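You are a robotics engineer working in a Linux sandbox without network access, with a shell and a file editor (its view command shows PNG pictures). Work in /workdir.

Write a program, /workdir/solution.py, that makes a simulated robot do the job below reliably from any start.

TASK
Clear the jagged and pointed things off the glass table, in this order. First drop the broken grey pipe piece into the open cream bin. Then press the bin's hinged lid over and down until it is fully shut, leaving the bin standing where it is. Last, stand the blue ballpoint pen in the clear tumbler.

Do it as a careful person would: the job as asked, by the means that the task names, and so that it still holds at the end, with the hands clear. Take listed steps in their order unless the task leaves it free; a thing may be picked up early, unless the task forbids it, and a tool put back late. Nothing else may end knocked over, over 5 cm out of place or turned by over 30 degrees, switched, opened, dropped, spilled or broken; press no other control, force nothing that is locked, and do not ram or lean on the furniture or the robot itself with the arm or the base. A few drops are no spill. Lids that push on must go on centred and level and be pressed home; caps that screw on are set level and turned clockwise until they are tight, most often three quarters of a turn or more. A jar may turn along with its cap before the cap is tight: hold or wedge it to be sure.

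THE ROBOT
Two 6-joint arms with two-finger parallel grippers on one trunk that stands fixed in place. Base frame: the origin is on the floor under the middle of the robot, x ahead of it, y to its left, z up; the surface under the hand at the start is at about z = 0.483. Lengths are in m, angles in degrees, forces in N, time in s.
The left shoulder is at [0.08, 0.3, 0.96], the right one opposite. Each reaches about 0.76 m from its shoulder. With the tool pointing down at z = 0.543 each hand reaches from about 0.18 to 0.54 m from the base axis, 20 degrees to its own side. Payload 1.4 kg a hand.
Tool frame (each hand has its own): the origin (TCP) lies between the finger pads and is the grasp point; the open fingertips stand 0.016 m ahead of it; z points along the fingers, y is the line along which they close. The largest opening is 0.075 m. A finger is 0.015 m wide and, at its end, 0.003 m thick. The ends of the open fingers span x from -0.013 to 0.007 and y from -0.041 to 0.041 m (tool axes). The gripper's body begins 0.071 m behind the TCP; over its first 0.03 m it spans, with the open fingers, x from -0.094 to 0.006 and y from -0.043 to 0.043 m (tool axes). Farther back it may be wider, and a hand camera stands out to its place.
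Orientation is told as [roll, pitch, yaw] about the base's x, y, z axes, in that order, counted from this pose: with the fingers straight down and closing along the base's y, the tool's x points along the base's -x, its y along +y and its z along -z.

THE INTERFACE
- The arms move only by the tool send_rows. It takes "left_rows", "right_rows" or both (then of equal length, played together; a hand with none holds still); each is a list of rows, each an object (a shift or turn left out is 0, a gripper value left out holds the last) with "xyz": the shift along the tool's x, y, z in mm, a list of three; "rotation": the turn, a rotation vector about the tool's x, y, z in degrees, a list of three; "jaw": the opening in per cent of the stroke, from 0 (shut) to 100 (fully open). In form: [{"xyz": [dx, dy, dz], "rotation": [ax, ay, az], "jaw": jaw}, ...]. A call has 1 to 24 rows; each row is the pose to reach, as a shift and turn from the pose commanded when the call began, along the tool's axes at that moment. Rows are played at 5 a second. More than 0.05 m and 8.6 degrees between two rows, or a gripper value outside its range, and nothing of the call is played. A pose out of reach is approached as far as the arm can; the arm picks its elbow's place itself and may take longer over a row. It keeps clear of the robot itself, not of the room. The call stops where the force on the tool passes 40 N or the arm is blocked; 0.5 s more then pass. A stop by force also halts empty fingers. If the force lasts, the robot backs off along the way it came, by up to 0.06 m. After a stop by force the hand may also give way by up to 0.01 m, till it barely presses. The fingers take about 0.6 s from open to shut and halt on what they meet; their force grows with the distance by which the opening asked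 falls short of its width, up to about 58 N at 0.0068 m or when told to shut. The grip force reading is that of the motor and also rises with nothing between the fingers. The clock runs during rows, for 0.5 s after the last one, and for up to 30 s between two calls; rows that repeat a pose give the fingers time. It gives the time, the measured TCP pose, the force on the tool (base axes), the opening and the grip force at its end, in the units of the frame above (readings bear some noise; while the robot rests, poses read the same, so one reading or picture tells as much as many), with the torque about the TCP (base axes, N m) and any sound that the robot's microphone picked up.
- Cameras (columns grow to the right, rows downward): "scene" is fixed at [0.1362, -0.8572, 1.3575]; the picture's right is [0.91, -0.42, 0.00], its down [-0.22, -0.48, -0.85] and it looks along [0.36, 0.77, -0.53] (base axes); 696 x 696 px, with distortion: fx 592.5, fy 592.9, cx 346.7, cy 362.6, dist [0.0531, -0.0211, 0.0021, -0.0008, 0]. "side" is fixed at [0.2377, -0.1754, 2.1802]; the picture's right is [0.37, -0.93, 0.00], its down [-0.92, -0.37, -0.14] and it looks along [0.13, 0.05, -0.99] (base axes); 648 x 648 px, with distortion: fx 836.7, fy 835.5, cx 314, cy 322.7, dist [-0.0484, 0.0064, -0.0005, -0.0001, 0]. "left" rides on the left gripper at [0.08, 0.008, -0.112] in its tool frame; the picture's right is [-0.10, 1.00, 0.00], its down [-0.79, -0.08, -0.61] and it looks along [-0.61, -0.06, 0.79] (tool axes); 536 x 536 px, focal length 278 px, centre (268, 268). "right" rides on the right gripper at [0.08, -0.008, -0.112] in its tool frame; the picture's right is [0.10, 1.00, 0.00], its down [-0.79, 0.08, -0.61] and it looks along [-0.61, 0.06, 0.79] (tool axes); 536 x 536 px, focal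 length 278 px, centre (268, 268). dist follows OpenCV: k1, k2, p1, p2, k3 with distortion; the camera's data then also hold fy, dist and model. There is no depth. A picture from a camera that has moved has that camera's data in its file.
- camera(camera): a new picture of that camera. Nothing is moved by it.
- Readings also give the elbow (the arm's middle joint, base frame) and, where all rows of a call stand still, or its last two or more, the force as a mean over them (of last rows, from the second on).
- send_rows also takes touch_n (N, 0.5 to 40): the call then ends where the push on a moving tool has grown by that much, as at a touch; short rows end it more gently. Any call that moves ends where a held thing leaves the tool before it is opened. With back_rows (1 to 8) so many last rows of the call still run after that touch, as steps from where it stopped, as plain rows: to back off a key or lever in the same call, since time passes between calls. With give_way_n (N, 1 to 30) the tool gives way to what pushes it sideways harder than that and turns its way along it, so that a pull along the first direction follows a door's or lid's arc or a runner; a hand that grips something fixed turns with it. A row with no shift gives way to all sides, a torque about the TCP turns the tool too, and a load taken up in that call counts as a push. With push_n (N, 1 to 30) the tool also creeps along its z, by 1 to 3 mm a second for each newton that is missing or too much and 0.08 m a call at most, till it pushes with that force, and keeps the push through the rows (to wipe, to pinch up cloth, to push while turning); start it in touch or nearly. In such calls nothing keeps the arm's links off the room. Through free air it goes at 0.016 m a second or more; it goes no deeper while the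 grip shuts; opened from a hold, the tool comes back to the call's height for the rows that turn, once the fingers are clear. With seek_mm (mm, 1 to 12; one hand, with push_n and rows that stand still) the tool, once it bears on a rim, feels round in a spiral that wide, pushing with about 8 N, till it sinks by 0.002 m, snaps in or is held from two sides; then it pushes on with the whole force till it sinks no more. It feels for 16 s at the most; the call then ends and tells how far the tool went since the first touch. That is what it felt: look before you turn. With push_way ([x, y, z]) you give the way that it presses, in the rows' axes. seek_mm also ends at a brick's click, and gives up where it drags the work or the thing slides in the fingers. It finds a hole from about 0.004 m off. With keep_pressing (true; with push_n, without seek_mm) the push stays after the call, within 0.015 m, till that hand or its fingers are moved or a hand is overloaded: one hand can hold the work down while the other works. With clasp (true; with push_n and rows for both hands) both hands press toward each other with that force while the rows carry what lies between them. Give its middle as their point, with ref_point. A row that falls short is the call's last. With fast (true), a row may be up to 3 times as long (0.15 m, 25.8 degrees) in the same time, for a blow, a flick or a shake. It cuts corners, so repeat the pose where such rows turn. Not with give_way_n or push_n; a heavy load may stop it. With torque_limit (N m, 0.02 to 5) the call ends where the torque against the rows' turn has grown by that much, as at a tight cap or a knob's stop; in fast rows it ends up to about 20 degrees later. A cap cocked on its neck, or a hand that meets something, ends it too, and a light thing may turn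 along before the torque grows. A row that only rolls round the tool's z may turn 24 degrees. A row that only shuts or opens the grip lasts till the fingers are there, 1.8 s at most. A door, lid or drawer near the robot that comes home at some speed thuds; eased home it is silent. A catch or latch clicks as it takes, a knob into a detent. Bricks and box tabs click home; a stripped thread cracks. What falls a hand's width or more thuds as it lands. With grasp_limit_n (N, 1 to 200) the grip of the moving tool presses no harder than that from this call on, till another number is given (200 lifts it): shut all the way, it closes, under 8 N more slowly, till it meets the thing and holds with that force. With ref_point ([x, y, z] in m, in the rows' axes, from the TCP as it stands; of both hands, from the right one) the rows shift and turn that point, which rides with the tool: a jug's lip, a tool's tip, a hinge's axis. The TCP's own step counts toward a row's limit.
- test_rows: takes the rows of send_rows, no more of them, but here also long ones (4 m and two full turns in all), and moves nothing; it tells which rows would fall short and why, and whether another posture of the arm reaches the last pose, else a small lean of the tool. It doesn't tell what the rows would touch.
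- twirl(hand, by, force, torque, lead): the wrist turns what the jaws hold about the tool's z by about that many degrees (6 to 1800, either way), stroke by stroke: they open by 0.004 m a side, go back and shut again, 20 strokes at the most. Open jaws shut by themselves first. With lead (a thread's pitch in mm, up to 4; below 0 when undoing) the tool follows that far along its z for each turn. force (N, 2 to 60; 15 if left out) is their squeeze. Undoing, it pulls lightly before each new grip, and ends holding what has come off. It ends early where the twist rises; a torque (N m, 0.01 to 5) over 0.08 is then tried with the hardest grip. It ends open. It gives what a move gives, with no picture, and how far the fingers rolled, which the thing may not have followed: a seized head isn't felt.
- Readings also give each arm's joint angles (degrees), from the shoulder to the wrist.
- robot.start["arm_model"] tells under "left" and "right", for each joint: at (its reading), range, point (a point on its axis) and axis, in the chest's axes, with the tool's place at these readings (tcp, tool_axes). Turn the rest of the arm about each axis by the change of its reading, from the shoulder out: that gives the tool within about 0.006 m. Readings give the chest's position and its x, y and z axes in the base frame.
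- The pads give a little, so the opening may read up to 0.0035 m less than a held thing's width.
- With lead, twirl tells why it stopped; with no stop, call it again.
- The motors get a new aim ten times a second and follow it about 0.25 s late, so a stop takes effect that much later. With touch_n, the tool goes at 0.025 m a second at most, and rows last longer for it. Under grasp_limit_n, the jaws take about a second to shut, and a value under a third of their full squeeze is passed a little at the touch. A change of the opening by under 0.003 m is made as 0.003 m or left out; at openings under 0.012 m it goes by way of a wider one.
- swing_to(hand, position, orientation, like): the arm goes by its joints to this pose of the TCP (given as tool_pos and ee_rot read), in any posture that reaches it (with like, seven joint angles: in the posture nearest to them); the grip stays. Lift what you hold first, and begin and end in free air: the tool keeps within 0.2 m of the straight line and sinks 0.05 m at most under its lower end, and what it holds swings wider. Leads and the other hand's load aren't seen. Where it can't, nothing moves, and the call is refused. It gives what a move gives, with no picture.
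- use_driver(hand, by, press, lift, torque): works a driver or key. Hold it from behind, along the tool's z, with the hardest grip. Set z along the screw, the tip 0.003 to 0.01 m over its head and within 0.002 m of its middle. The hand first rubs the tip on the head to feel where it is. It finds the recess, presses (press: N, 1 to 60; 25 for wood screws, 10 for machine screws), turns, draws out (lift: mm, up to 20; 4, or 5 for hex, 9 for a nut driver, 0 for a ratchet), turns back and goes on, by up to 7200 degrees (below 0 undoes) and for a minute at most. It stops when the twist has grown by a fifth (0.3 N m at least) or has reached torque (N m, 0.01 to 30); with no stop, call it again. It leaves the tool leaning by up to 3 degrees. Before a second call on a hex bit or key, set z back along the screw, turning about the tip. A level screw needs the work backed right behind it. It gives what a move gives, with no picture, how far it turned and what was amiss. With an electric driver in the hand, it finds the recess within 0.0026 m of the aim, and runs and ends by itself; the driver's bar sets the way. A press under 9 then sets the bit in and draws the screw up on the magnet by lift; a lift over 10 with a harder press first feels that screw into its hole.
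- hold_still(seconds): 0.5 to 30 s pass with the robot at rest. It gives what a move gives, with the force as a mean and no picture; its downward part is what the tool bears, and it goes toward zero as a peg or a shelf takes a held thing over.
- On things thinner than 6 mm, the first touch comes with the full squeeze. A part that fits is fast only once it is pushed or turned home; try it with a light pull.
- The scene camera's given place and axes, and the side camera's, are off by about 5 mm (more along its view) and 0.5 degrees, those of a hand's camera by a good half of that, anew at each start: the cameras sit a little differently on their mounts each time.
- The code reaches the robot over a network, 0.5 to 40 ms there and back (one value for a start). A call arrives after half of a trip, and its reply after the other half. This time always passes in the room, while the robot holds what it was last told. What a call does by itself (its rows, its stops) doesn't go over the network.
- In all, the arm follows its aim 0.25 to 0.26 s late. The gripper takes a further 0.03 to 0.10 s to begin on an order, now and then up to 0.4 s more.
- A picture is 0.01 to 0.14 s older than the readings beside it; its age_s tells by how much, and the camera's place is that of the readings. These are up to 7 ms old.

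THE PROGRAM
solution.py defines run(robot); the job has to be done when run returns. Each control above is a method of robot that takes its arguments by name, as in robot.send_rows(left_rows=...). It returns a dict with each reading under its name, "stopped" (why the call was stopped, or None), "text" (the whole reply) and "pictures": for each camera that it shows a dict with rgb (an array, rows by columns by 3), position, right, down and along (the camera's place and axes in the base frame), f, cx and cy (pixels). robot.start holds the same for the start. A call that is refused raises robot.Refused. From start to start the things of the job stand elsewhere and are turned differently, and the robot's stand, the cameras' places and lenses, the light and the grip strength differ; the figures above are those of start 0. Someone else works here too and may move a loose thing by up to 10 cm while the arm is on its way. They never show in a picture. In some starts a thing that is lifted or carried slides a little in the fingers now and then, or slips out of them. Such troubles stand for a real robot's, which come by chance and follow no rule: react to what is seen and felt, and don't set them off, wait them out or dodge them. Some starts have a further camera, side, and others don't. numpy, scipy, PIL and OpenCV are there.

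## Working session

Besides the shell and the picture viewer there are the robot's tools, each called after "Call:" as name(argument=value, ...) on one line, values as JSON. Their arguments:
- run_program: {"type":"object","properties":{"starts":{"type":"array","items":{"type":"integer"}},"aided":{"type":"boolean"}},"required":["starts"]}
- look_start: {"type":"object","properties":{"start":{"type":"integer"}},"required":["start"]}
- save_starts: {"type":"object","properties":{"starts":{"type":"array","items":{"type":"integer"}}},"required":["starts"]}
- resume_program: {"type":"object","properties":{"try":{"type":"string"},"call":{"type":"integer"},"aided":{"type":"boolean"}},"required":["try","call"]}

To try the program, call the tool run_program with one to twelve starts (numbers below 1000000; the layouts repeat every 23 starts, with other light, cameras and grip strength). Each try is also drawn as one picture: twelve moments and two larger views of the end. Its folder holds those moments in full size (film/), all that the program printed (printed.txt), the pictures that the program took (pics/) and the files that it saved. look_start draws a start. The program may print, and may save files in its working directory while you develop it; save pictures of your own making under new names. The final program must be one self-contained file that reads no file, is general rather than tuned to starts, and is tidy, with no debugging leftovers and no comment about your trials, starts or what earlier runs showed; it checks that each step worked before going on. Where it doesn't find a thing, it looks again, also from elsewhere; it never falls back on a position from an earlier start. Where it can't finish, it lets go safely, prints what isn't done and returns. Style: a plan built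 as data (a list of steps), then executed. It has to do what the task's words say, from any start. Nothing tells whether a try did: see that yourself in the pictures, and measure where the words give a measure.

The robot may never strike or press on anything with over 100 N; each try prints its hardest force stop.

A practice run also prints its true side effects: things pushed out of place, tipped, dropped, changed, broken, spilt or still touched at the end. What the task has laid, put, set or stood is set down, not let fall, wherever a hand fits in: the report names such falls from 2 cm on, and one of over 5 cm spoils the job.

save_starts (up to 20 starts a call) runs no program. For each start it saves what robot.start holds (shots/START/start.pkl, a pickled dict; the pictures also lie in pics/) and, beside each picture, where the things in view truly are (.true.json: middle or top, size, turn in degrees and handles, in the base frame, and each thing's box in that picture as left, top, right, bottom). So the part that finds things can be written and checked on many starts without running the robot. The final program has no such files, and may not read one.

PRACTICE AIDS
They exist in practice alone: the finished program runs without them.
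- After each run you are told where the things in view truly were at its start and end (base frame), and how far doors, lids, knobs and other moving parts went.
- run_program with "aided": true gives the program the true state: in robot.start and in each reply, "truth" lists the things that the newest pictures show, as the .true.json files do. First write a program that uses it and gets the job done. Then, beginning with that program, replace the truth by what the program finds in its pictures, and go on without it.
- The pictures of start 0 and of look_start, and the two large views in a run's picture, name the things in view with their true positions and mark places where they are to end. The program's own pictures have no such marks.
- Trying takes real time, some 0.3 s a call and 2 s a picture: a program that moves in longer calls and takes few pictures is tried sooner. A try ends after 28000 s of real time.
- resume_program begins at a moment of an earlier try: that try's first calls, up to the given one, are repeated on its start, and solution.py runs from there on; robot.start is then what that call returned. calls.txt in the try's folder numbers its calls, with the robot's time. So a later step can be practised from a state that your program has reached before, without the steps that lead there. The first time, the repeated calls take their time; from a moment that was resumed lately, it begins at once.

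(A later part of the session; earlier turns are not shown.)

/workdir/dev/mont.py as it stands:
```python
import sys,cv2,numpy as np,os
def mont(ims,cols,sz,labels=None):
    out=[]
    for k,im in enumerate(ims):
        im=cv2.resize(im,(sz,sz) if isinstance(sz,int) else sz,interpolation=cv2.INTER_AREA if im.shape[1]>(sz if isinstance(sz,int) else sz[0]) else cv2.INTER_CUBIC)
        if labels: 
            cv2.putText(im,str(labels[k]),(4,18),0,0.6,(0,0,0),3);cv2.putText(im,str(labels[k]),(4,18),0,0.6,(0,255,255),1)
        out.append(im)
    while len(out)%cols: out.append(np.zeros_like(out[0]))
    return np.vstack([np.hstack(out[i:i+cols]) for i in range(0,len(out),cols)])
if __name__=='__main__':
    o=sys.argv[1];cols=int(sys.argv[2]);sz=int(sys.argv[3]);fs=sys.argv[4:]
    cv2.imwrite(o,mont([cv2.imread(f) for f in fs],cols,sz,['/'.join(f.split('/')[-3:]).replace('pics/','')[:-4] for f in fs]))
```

View /workdir/dev/m1.jpg

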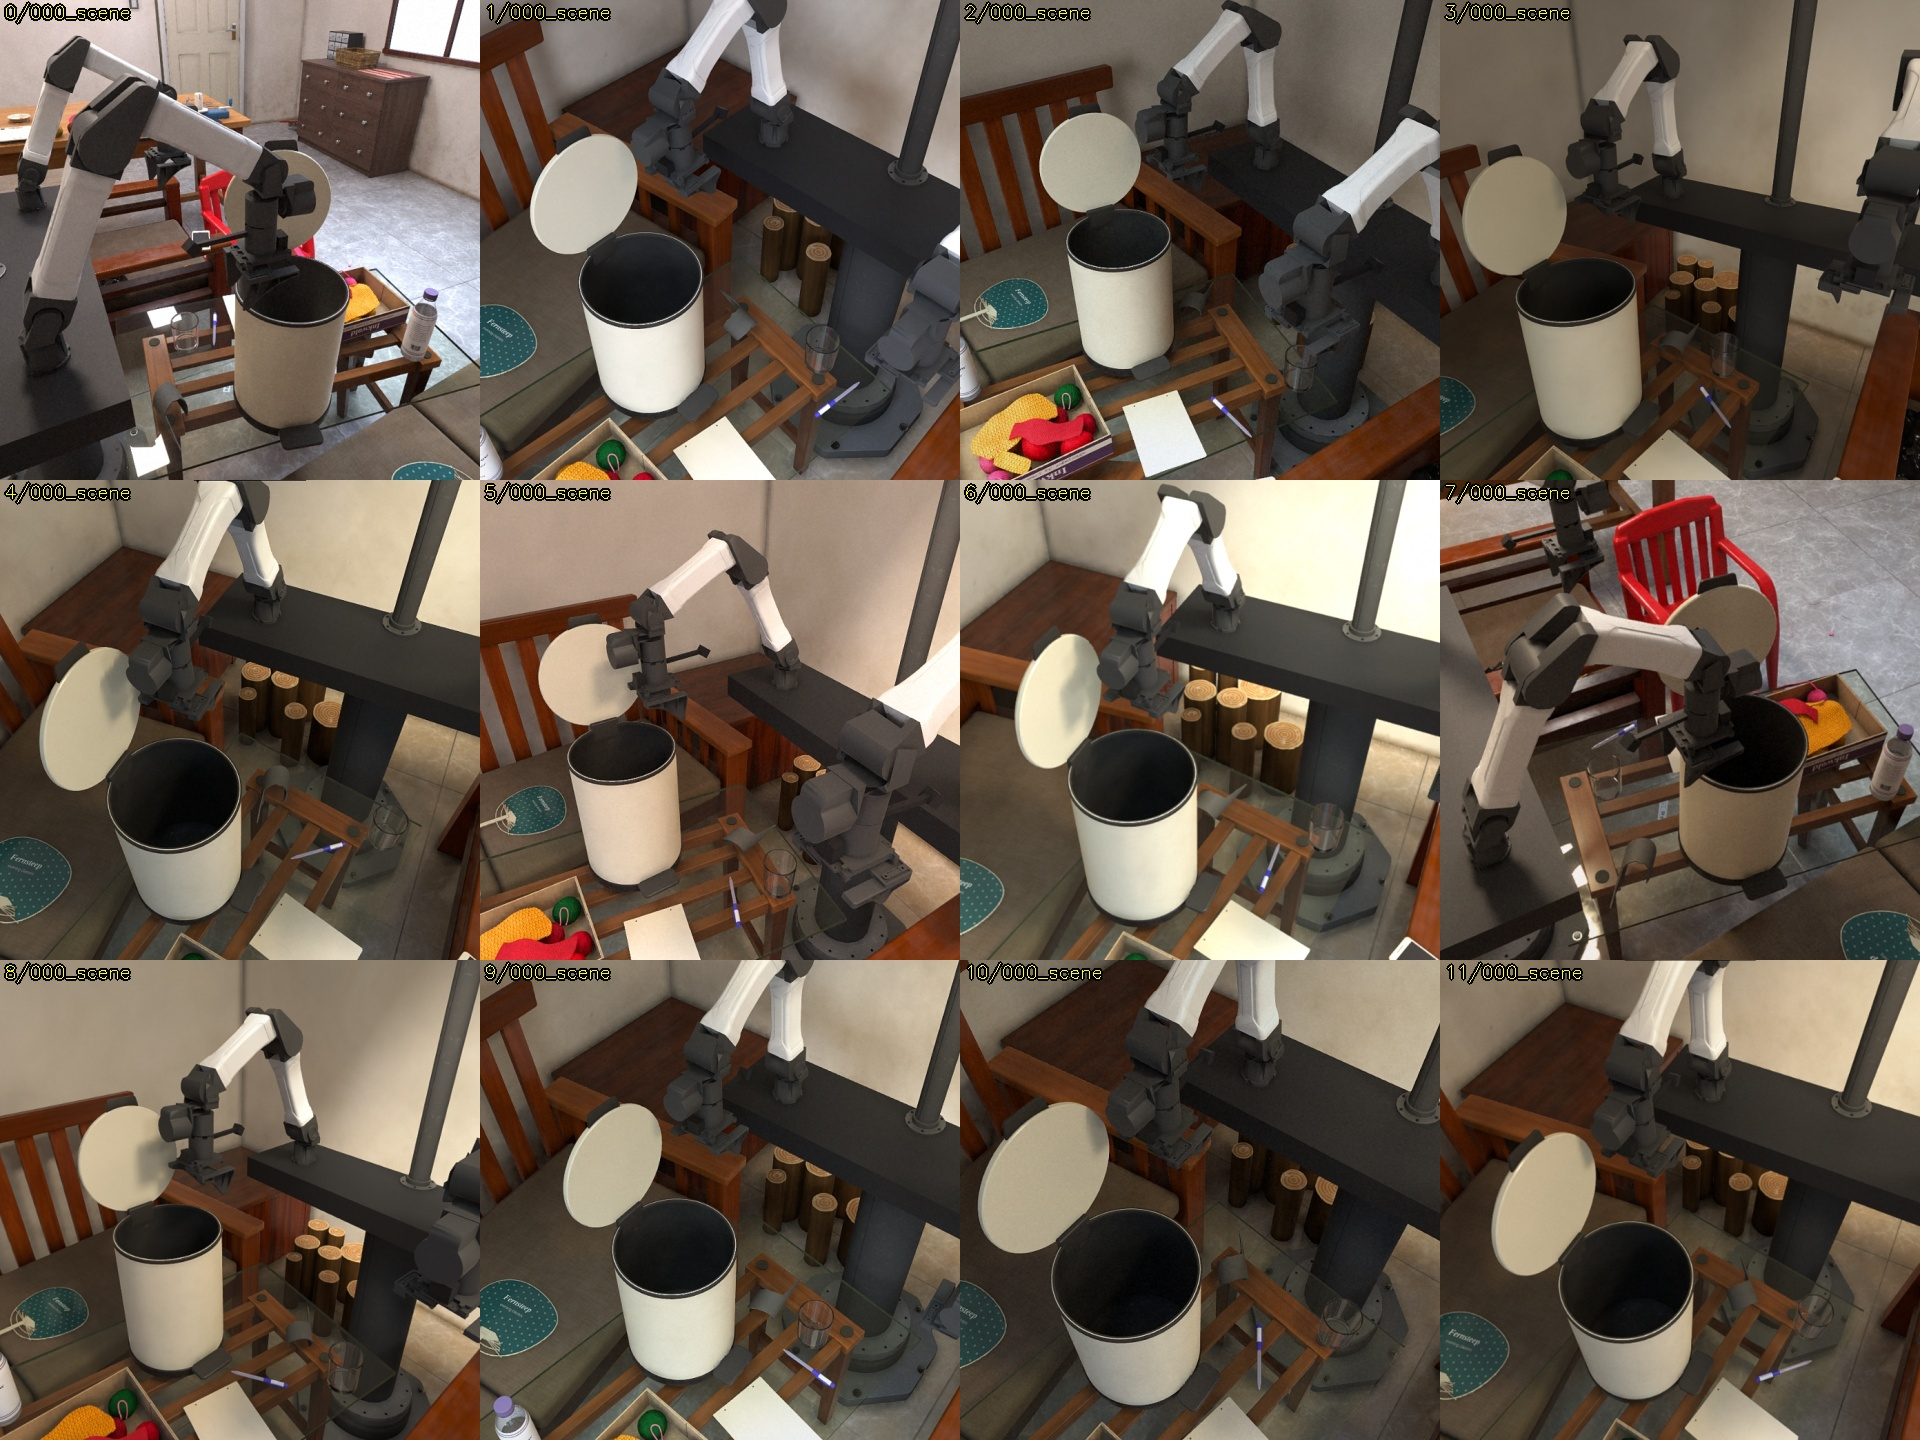

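```bash
cd /workdir; cat > dev/common.py <<'E'
import pickle,json,glob,numpy as np
def load(i):
    s=pickle.load(open(f'/workdir/shots/{i}/start.pkl','rb'))
    T={}
    for f in glob.glob(f'/workdir/shots/{i}/pics/*.true.json'):
        for t in json.load(open(f))['things']: T[t['name']]=t
    return s,T
E
python3 - <<'E'
import sys; sys.path.insert(0,'/workdir/dev')
from common import *
for i in range(23):
    s,T=load(i)
    b=T['pedal bin'];p=T['broken pipe piece'];q=T['ballpoint pen'];t=T['tumbler']
    print(i,'bin',b['centre'][:2],b['yaw'],'pipe',p['centre'][:2],p['yaw'],'pen',q['centre'][:2],q['yaw'],'tum',t.get('top',t.get('centre'))[:2],'R',s['right_tool_pos'][0],'side',s['pictures'].get('side',{}).get('position'), T.get('mobile phone',{}).get('centre'))
E
python3 dev/mont.py dev/m1.jpg 4 480 $(for i in $(seq 0 11); do echo shots/$i/pics/000_side.png; done)
```

```text
0 bin [0.541, -0.263] -14.0 pipe [0.272, -0.232] -170.0 pen [0.472, 0.025] -113.0 tum [0.372, 0.001] R 0.3968 side [ 0.2377 -0.1754  2.1802] [0.564, 0.383, 0.584]
1 bin [0.55, -0.23] 180.0 pipe [0.314, -0.198] 172.0 pen [0.311, 0.13] 172.0 tum [0.259, 0.038] R 0.3086 side [0.3782 0.0724 1.8168] [0.564, 0.383, 0.584]
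2 bin [0.542, -0.241] 176.0 pipe [0.305, -0.275] 132.0 pen [0.452, 0.112] 96.0 tum [0.248, 0.113] R 0.3054 side [0.0689 0.1924 1.7618] [0.564, 0.383, 0.584]
3 bin [0.55, -0.23] 180.0 pipe [0.25, -0.162] 98.0 pen [0.406, 0.035] 59.0 tum [0.279, -0.003] R 0.3071 side [0.3986 0.0951 1.8066] [0.564, 0.383, 0.584]
4 bin [0.572, -0.251] -178.0 pipe [0.31, -0.15] -73.0 pen [0.392, 0.004] -47.0 tum [0.285, 0.132] R 0.3981 side [0.3128 0.134  1.8076] [0.564, 0.383, 0.584]
5 bin [0.55, -0.28] 180.0 pipe [0.261, -0.163] 105.0 pen [0.408, -0.016] -114.0 tum [0.291, 0.007] R 0.3979 side [0.6317 0.0557 1.7708] [0.564, 0.333, 0.584]
6 bin [0.55, -0.28] 180.0 pipe [0.277, -0.217] 77.0 pen [0.405, -0.03] -177.0 tum [0.28, 0.057] R 0.3991 side [0.4735 0.2234 1.7717] [0.564, 0.333, 0.584]
7 bin [0.559, -0.255] -4.0 pipe [0.313, -0.26] 143.0 pen [0.432, 0.144] -169.0 tum [0.351, -0.002] R 0.3972 side [0.2049 0.2482 1.7754] [0.564, 0.383, 0.584]
8 bin [0.55, -0.28] 180.0 pipe [0.287, -0.087] 135.0 pen [0.477, -0.044] -59.0 tum [0.331, 0.091] R 0.3935 side [0.4275 0.0718 1.8099] [0.564, 0.333, 0.584]
9 bin [0.55, -0.23] 180.0 pipe [0.329, -0.123] 96.0 pen [0.437, 0.046] -93.0 tum [0.36, 0.008] R 0.3056 side [0.5271 0.1239 1.7748] [0.564, 0.383, 0.584]
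10 bin [0.55, -0.23] 180.0 pipe [0.262, -0.206] 133.0 pen [0.413, -0.023] 33.0 tum [0.273, 0.077] R 0.3085 side [0.4387 0.384  2.0934] [0.564, 0.383, 0.584]
11 bin [0.55, -0.23] 180.0 pipe [0.296, -0.092] 131.0 pen [0.44, 0.088] 137.0 tum [0.312, 0.103] R 0.3066 side [0.3206 0.1529 1.789 ] [0.564, 0.383, 0.584]
12 bin [0.546, -0.313] 5.0 pipe [0.343, -0.161] 12.0 pen [0.474, 0.017] -111.0 tum [0.259, 0.018] R 0.3985 side [ 0.5731 -0.2161  1.8245] [0.564, 0.333, 0.584]
13 bin [0.557, -0.233] 169.0 pipe [0.277, -0.24] 171.0 pen [0.372, 0.012] -124.0 tum [0.258, 0.014] R 0.3066 side [0.5309 0.447  2.0686] [0.564, 0.383, 0.584]
14 bin [0.55, -0.23] 180.0 pipe [0.307, -0.213] 96.0 pen [0.418, 0.056] -131.0 tum [0.253, 0.053] R 0.3066 side [0.1084 0.0954 1.7908] [0.564, 0.383, 0.584]
15 bin [0.55, -0.23] 180.0 pipe [0.274, -0.157] 113.0 pen [0.42, 0.039] -57.0 tum [0.306, -0.012] R 0.3057 side [0.2181 0.1485 1.7841] [0.564, 0.383, 0.584]
16 bin [0.55, -0.23] 180.0 pipe [0.298, -0.137] 166.0 pen [0.429, 0.092] 69.0 tum [0.331, 0.113] R 0.3054 side [0.2944 0.1083 1.8007] [0.564, 0.383, 0.584]
17 bin [0.55, -0.23] 180.0 pipe [0.425, -0.05] -86.0 pen [0.453, 0.123] -121.0 tum [0.321, 0.137] R 0.3068 side [0.1702 0.152  1.7688] [0.564, 0.383, 0.584]
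18 bin [0.55, -0.28] 180.0 pipe [0.298, -0.166] 90.0 pen [0.346, 0.029] 12.0 tum [0.33, -0.062] R 0.3964 side [0.5504 0.1893 1.7656] [0.564, 0.333, 0.584]
19 bin [0.567, -0.285] -3.0 pipe [0.29, -0.213] -172.0 pen [0.401, -0.051] 147.0 tum [0.223, -0.012] R 0.3974 side [ 0.3571 -0.1533  1.8599] [0.564, 0.333, 0.584]
20 bin [0.571, -0.185] 179.0 pipe [0.288, -0.144] 72.0 pen [0.439, -0.016] -7.0 tum [0.246, 0.096] R 0.3071 side [0.3122 0.2501 1.7945] [0.564, 0.383, 0.584]
21 bin [0.55, -0.23] 180.0 pipe [0.297, -0.226] 116.0 pen [0.349, 0.142] -8.0 tum [0.35, 0.035] R 0.308 side [0.2249 0.1495 1.7766] [0.564, 0.383, 0.584]
22 bin [0.55, -0.23] 180.0 pipe [0.326, -0.134] 96.0 pen [0.438, 0.022] -135.0 tum [0.243, 0.082] R 0.3067 side [0.1035 0.2581 1.7559] [0.564, 0.383, 0.584]
```

View /workdir/dev/m1.jpg

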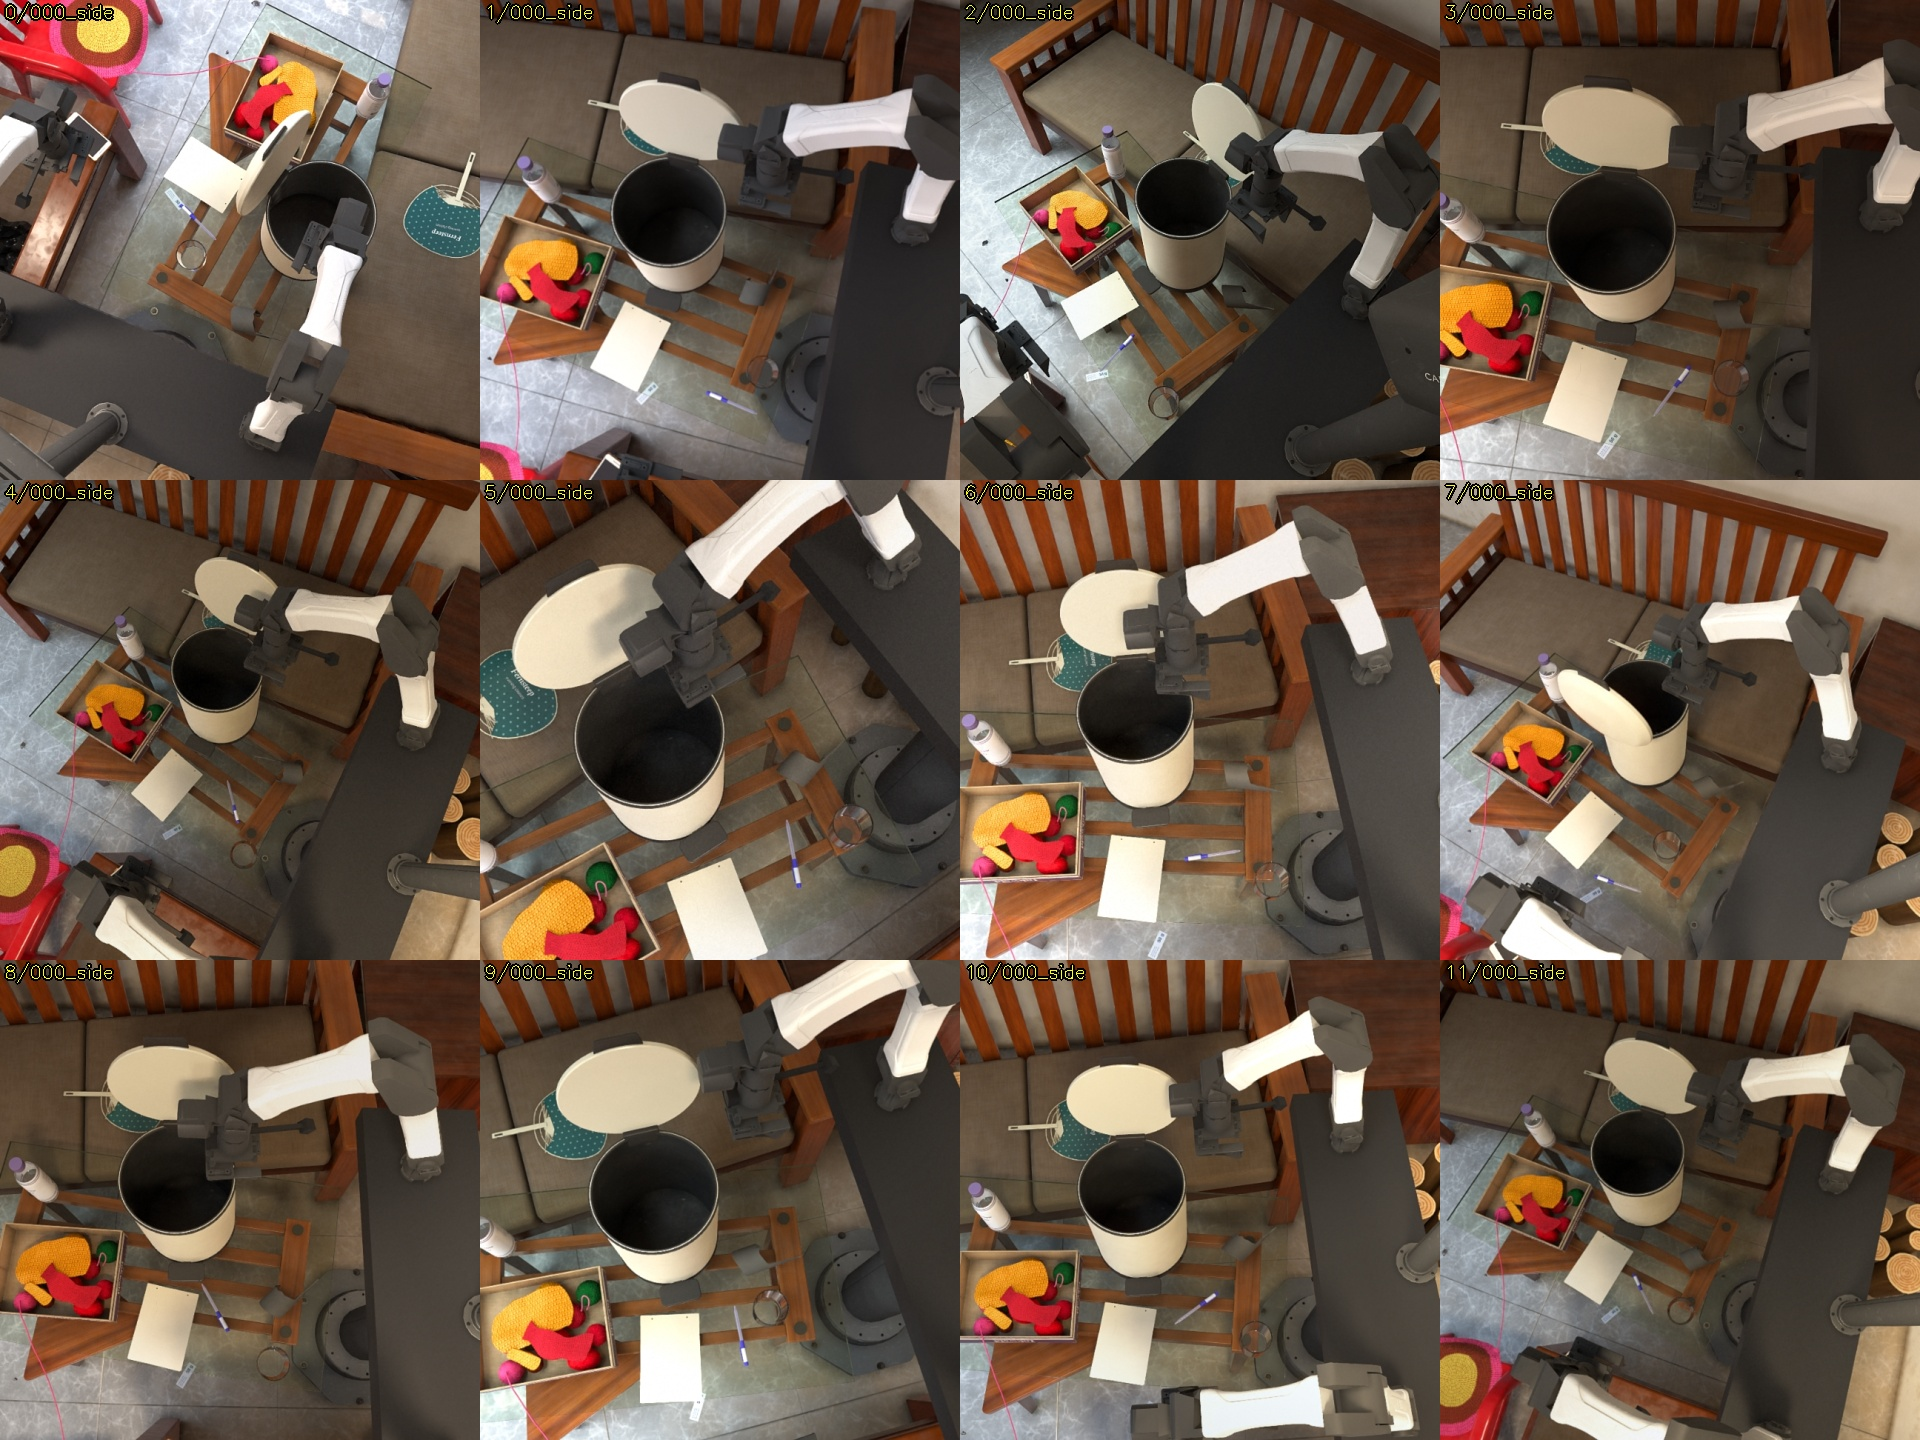

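```bash
cd /workdir; python3 dev/mont.py dev/m1.jpg 4 480 $(for i in 1 2 4 7 12 17; do echo shots/$i/pics/000_right.png shots/$i/pics/000_left.png; done)
python3 - <<'E'
import sys; sys.path.insert(0,'/workdir/dev')
from common import *
from mont import mont
import cv2
ims=[];L=[]
for i in range(23):
    for c in ['scene','right','side']:
        for t in json.load(open(f'shots/{i}/pics/000_{c}.true.json'))['things']:
            if t['name']=='broken pipe piece' and 'box' in t:
                b=t['box'];im=cv2.imread(f'shots/{i}/pics/000_{c}.png')
                cx,cy=(b[0]+b[2])//2,(b[1]+b[3])//2
                im=cv2.copyMakeBorder(im,100,100,100,100,0)
                im=im[cy+100-70:cy+100+70,cx+100-70:cx+100+70]
                im=(255*(im/255.)**0.7).astype(np.uint8)
                ims.append(im);L.append(f'{i}{c} {t["yaw"]}')
cv2.imwrite('dev/m2.jpg',mont(ims[:35],7,280,L))
E
```

```text
(no output)
```

View /workdir/dev/m1.jpg

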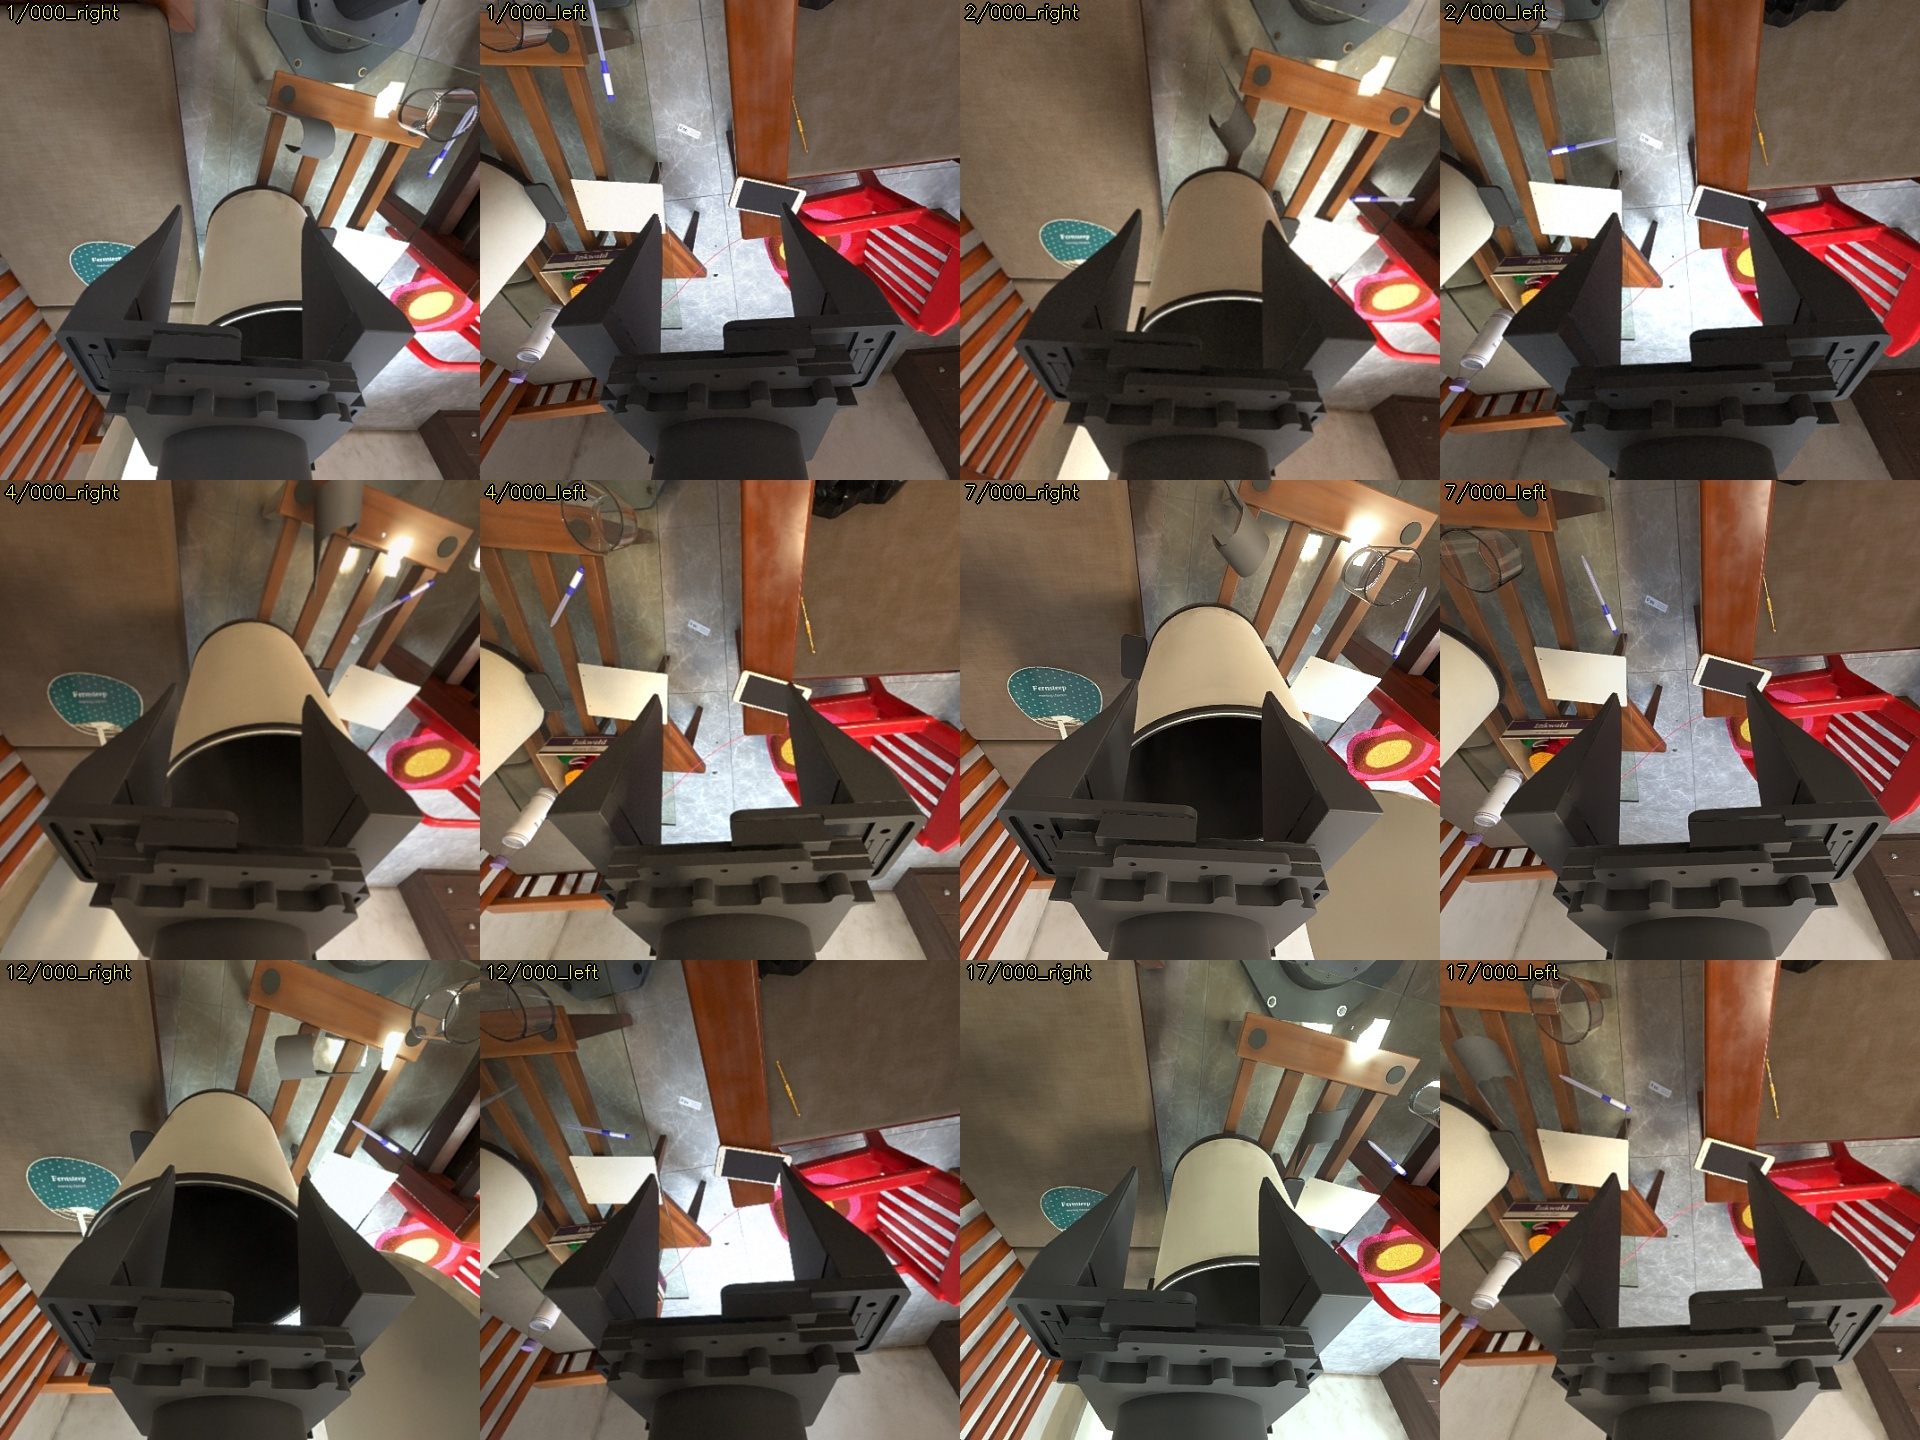

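View /workdir/dev/m2.jpg

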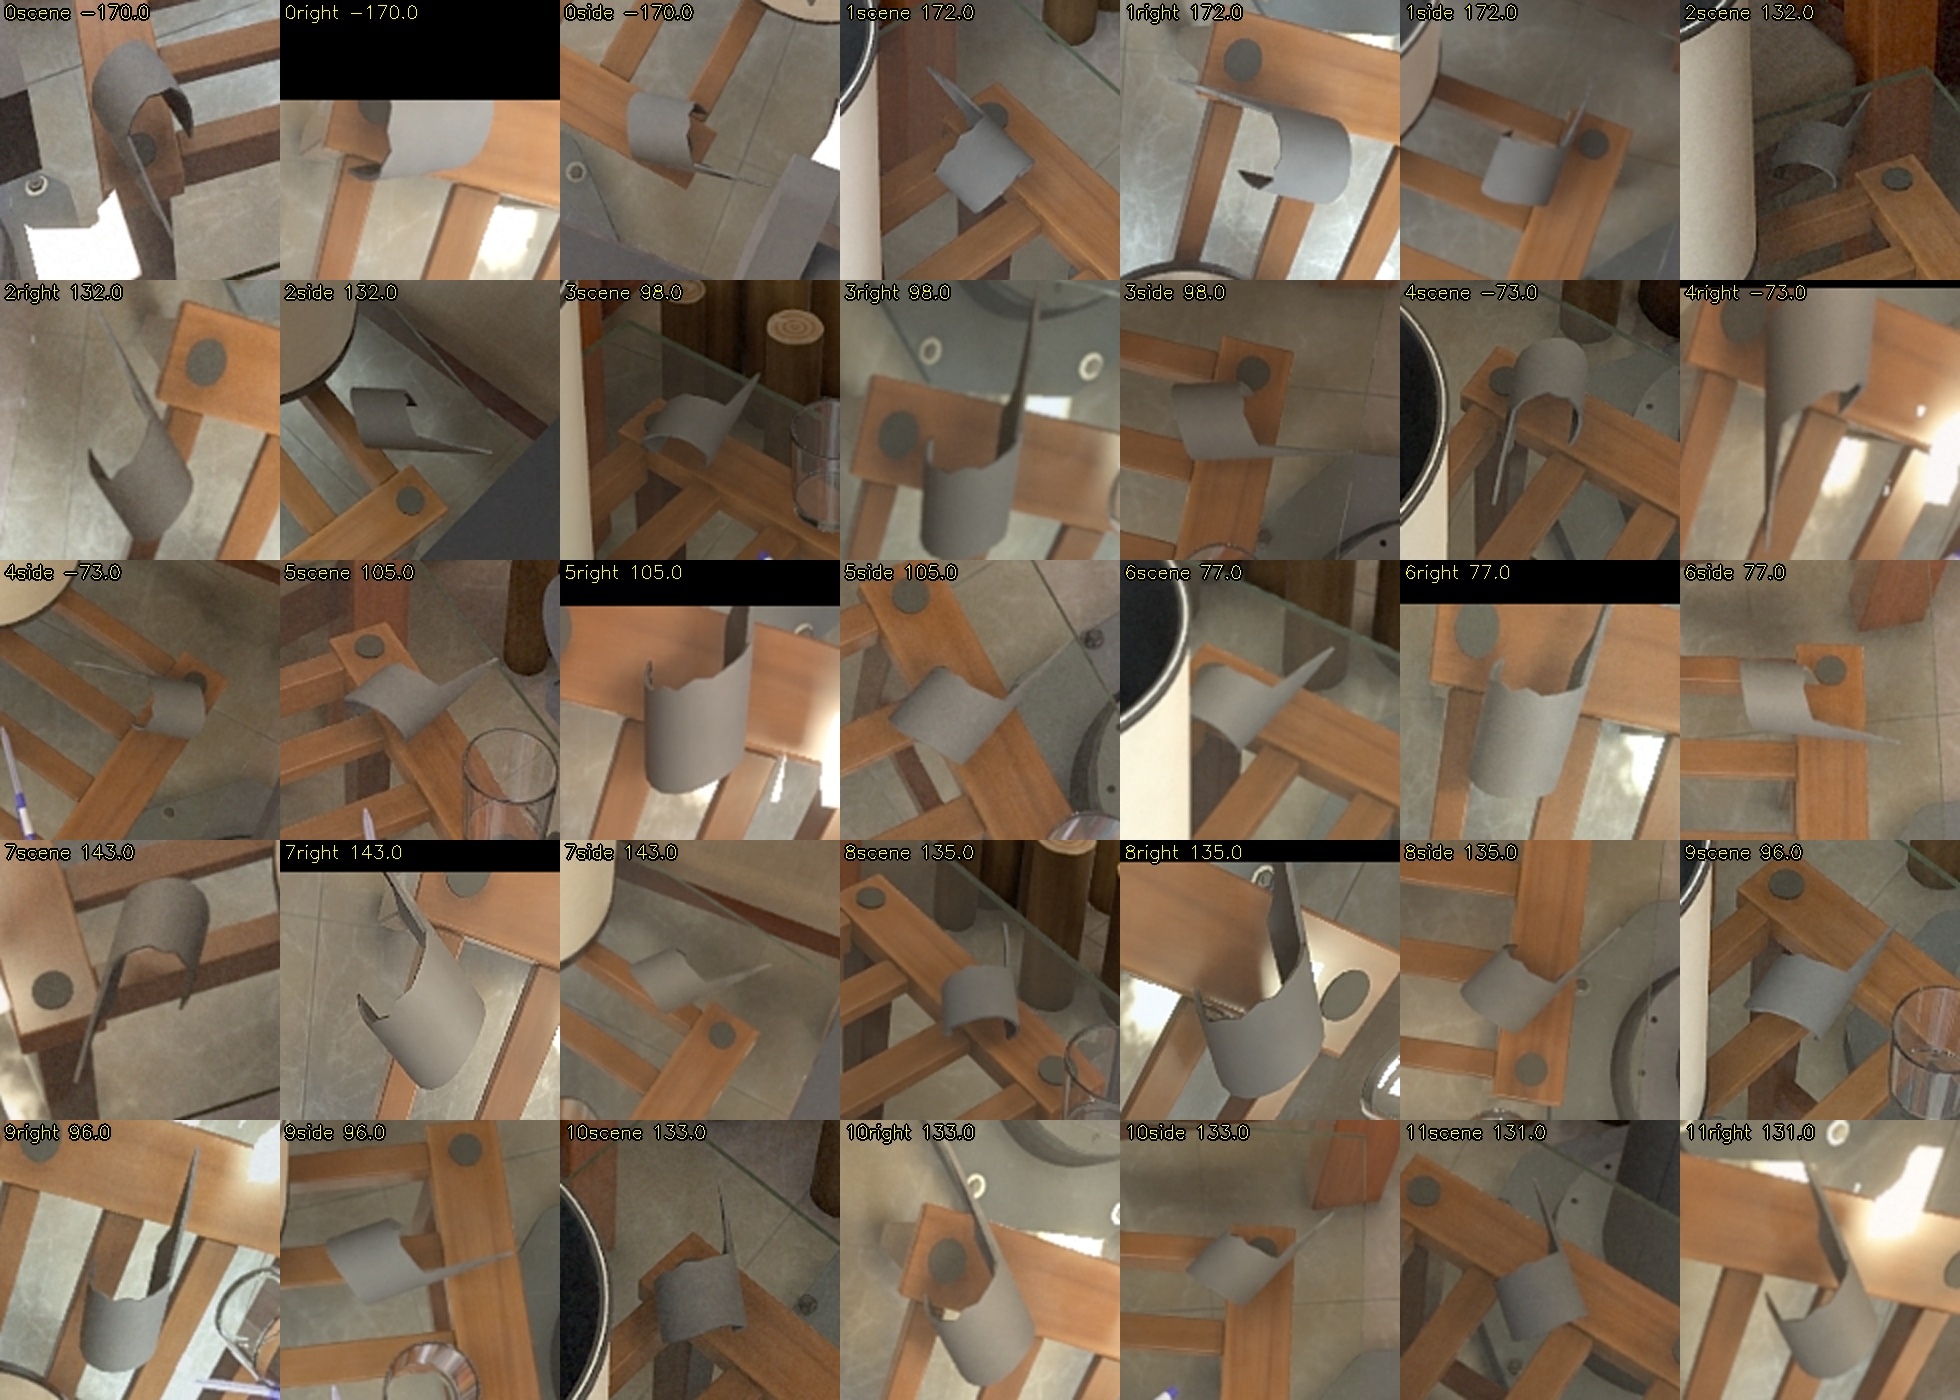

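```bash
cd /workdir; cat > dev/base0.py <<'E'
import math, pickle, time
import numpy as np, cv2
from scipy.spatial.transform import Rotation as Rot

DOWN = np.diag([-1.0, 1.0, -1.0])
def unit(v):
    v = np.asarray(v, float); return v / np.linalg.norm(v)
def rv(v): return Rot.from_rotvec(np.radians(v)).as_matrix()
def rpy(r, p, y): return Rot.from_euler('xyz', [r, p, y], degrees=True).as_matrix() @ DOWN
def to_rpy(R): return Rot.from_matrix(R @ DOWN).as_euler('xyz', degrees=True)
def rotvec(R): return np.degrees(Rot.from_matrix(R).as_rotvec())

class Arm:
    def __init__(self, robot, side):
        self.robot, self.side = robot, side
        self.note(robot.start)
        self.cp, self.cR = self.p.copy(), self.R.copy()
    def note(self, r):
        s = self.side
        self.r = r
        self.p = np.array(r[s + '_tool_pos']); self.R = rpy(*r[s + '_ee_rot'])
        self.q = np.array(r[s + '_joint angles']); self.f = np.array(r[s + '_contact_force']); self.open = r[s + '_opening']
    def play(self, poses, jaw=None, **kw):
        for i in range(0, len(poses), 24):
            rows = []
            for p, R in poses[i:i + 24]:
                row = {'xyz': (1000 * self.cR.T @ (p - self.cp)).tolist(), 'rotation': rotvec(self.cR.T @ R).tolist()}
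                if jaw is not None: row['jaw'] = jaw
                rows.append(row)
            r = self.robot.send_rows(**{self.side + '_rows': rows}, **kw)
            self.note(r)
            if r['stopped']:
                print('STOP', r['stopped'])
                self.cp, self.cR = self.p.copy(), self.R.copy()
                return r
            self.cp, self.cR = np.array(p), R
        return r
    def line(self, p, R=None, step=0.03, astep=6, jaw=None, **kw):
        p = np.array(p, float); R = self.cR if R is None else R
        w = rotvec(self.cR.T @ R)
        n = max(1, int(math.ceil(max(np.linalg.norm(p - self.cp) / step, np.linalg.norm(w) / astep))))
        poses = [(self.cp + (p - self.cp) * k / n, self.cR @ rv(w * k / n)) for k in range(1, n + 1)]
        return self.play(poses, jaw, **kw)
    def show(self, tag=''):
        print(tag, self.side, 't', self.r['clock'], 'p', self.p, 'err mm', np.round(1000 * (self.p - self.cp), 1), 'rot err', np.round(rotvec(self.R @ self.cR.T), 1), 'F', self.f, 'q', self.q, 'open', self.open)

def truth(r): return {t['name']: t for t in r['truth']}
E
cat dev/base0.py > solution.py; cat >> solution.py <<'E'

def run(robot):
    print(robot.start.keys()); print(robot.start['truth'])
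    T = truth(robot.start)
    R_, L_ = Arm(robot, 'right'), Arm(robot, 'left')
    log = []
    def snap(a, tag):
        r = robot.camera(camera=a.side)
        log.append((tag, {k: v for k, v in r.items()}))
        a.show(tag)
    pc = np.array(T['broken pipe piece']['centre'])
    r = R_.line([0.28, -0.25, 0.88]); print(r['text']); print(r.keys(), list(r['pictures'])); R_.show()
    for z, yaw in [(0.75, 0), (0.65, 0), (0.6, 0), (0.6, 30), (0.6, 60), (0.6,-30)]:
        R_.line([pc[0], pc[1], z], rpy(0, 0, yaw)); snap(R_, f'pipe{z}_{yaw}')
    R_.line([0.28, -0.25, 0.88], rpy(0,0,0)); R_.show()
    pen = np.array(T['ballpoint pen']['centre']); tu = np.array(T['tumbler'].get('top', T['tumbler'].get('centre')))
    L_.line([0.33, 0.1, 0.85], rpy(0, 0, -30)); snap(L_, 'over')
    L_.line([tu[0], tu[1], 0.7], rpy(0, 0, -30)); snap(L_, 'tum')
    L_.line([tu[0], tu[1], 0.63], rpy(0, 0, -30)); snap(L_, 'tum2')
    L_.line([pen[0], pen[1], 0.63], rpy(0, 0, -30)); snap(L_, 'pen')
    r = robot.camera(camera='scene'); print(r['text']); log.append(('scene', r))
    pickle.dump(log, open('log.pkl', 'wb'))
E
```

```text
(no output)
```

Call:
run_program(starts=[14], aided=true)

```text
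start 14: the program ran to its end; ended at 18 s after 23 calls; force stops 0; side effects: none; picture: runs/003_start14/film.png
truly, at the start (base frame, m): broken pipe piece middle [0.307, -0.213, 0.51], turned 96.0 degrees; pedal bin lid middle [0.55, -0.378, 0.957], turned to 94.0 degrees (shut 0.0, open 94.0); ballpoint pen middle [0.418, 0.056, 0.488], turned -131.0 degrees; tumbler top [0.253, 0.053, 0.495], turned 175.0 degrees; mobile phone middle [0.564, 0.383, 0.584], turned 160.0 degrees; pedal bin middle [0.55, -0.23, 0.656], turned 180.0 degrees
truly, at the end (base frame, m): broken pipe piece middle [0.307, -0.213, 0.51], turned 96.0 degrees; pedal bin lid middle [0.563, -0.375, 0.957], turned to 94.0 degrees (shut 0.0, open 94.0); ballpoint pen middle [0.418, 0.056, 0.488], turned -131.0 degrees; tumbler top [0.253, 0.053, 0.495], turned 175.0 degrees; tumbler middle [0.253, 0.053, 0.529], turned 175.0 degrees; pedal middle [0.567, -0.077, 0.522], turned to -0.0 degrees (shut 0.0, open 6.0); note sheet middle [0.606, 0.055, 0.484], its own corners [[0.692, 0.139, 0.483], [0.556, 0.165, 0.484], [0.519, -0.028, 0.484], [0.655, -0.054, 0.483]], 100% lying open; note sheet middle [0.607, 0.055, 0.483], its own corners [[0.695, 0.137, 0.483], [0.56, 0.166, 0.483], [0.519, -0.026, 0.483], [0.654, -0.055, 0.483]], 100% lying open; pedal bin middle [0.565, -0.227, 0.656], turned 179.0 degrees; mobile phone middle [0.564, 0.383, 0.584], turned 160.0 degrees; yarn ball middle [0.757, -0.032, 0.514], turned 177.0 degrees; yarn ball middle [0.793, 0.016, 0.524], turned 177.0 degrees; yarn offcut middle [0.769, -0.107, 0.528]; yarn ball middle [0.758, -0.131, 0.512], turned 177.0 degrees; yarn ball middle [0.805, -0.086, 0.511], turned 177.0 degrees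; crochet band middle [0.843, -0.031, 0.562], its own corners [[0.914, -0.054, 0.555], [0.786, 0.023, 0.565], [0.759, -0.031, 0.544], [0.889, -0.092, 0.551]], 100% lying open
truly, parts that move: pedal bin lid turns from 0 (shut) to 94 (open) degrees: 94 at the start, 94 to 94 on the way, 94 at the end; pedal turns from 0 (shut) to 6 (open) degrees: -0 at the start, -0 to -0 on the way, -0 at the end
87] err mm [ 0.7 -0.6 -1.3] rot err [0.1 0.4 0.1] F [ 4.5  0.1 -0.4] q [ 10.9   4.5   0.  123.7  52.   90.3  10.3] open 0.075
pipe0.75_0 right t 2.5 p [ 0.3044 -0.215   0.7513] err mm [-2.6 -2.   1.3] rot err [-0.2  0.3  0.1] F [-1.6 -2.3  1.7] q [ 16.5  28.9   0.  127.1  24.2  90.1  16.4] open 0.075
STOP stopped in row 4 (right hand): the arm was blocked; the commanded pose is now the measured one
pipe0.65_0 right t 3.8 p [ 0.3114 -0.2122  0.6875] err mm [0. 0. 0.] rot err [0. 0. 0.] F [-0.3 -0.4  0.3] q [ 16.6  41.8   0.  126.7  10.4  90.1  16.5] open 0.075
STOP stopped in row 3 (right hand): the arm was blocked; the commanded pose is now the measured one
pipe0.6_0 right t 4.7 p [ 0.3232 -0.2086  0.6808] err mm [0. 0. 0.] rot err [0. 0. 0.] F [-0.7  0.1 -0.3] q [ 16.6  42.9   0.  126.6   6.5  90.1  16.6] open 0.075
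STOP stopped in row 3 (right hand): the arm was blocked (forearm on something outside); the commanded pose is now the measured one
pipe0.6_30 right t 5.7 p [ 0.3306 -0.2076  0.6775] err mm [0. 0. 0.] rot err [0. 0. 0.] F [-0.1  0.1 -0.5] q [ 17.1  43.4   0.  126.5   4.1  90.1  12.5] open 0.075
STOP stopped in row 6 (right hand): the arm was blocked (forearm on something outside); the commanded pose is now the measured one
pipe0.6_60 right t 7.3 p [ 0.3369 -0.2106  0.6758] err mm [0. 0. 0.] rot err [0. 0. 0.] F [ 2.4 -0.7 -0.6] q [ 17.4  44.1   0.  125.5   3.8  90.7   5.5] open 0.075
STOP stopped in row 5 (right hand): the arm was blocked; the commanded pose is now the measured one
pipe0.6_-30 right t 8.7 p [ 0.3665 -0.1908  0.6649] err mm [0. 0. 0.] rot err [0. 0. 0.] F [0.7 1.8 0. ] q [ 17.3  46.7   0.  124.3  -4.3  90.6  19.9] open 0.075
 right t 10.8 p [ 0.2763 -0.2512  0.8775] err mm [-3.7 -1.2 -2.5] rot err [-0.6  1.4  0. ] F [-0.1  1.3 -2.1] q [ 10.8   4.9   0.  123.8  52.8  90.4  10.8] open 0.075
over left t 12.9 p [0.329  0.1013 0.8528] err mm [-1.   1.3  2.8] rot err [-0.1  0.1 -0.1] F [-4.4  3.7 -0.2] q [35.7 28.5  0.  98.3 53.2 89.9  5.6] open 0.075
tum left t 14.7 p [0.2559 0.0509 0.704 ] err mm [ 2.9 -2.1  4. ] rot err [-0.6 -0.2 -0.1] F [0.8 1.1 3.5] q [ 49.1  44.7   0.  112.6  22.   89.8  19. ] open 0.075
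tum2 left t 15.8 p [0.2534 0.0534 0.6342] err mm [0.4 0.4 4.2] rot err [-0.3  0.2 -0. ] F [-1.3  2.5  2. ] q [ 49.1  57.7   0.  109.9  12.2  89.7  19.1] open 0.075
pen left t 17.6 p [0.4193 0.0516 0.6343] err mm [ 1.3 -4.4  4.3] rot err [-0.4 -0.3  0.1] F [-8.8  6.3  4.8] q [34.2 75.7  0.  64.6 39.2 89.9  4.3] open 0.075
taken
```

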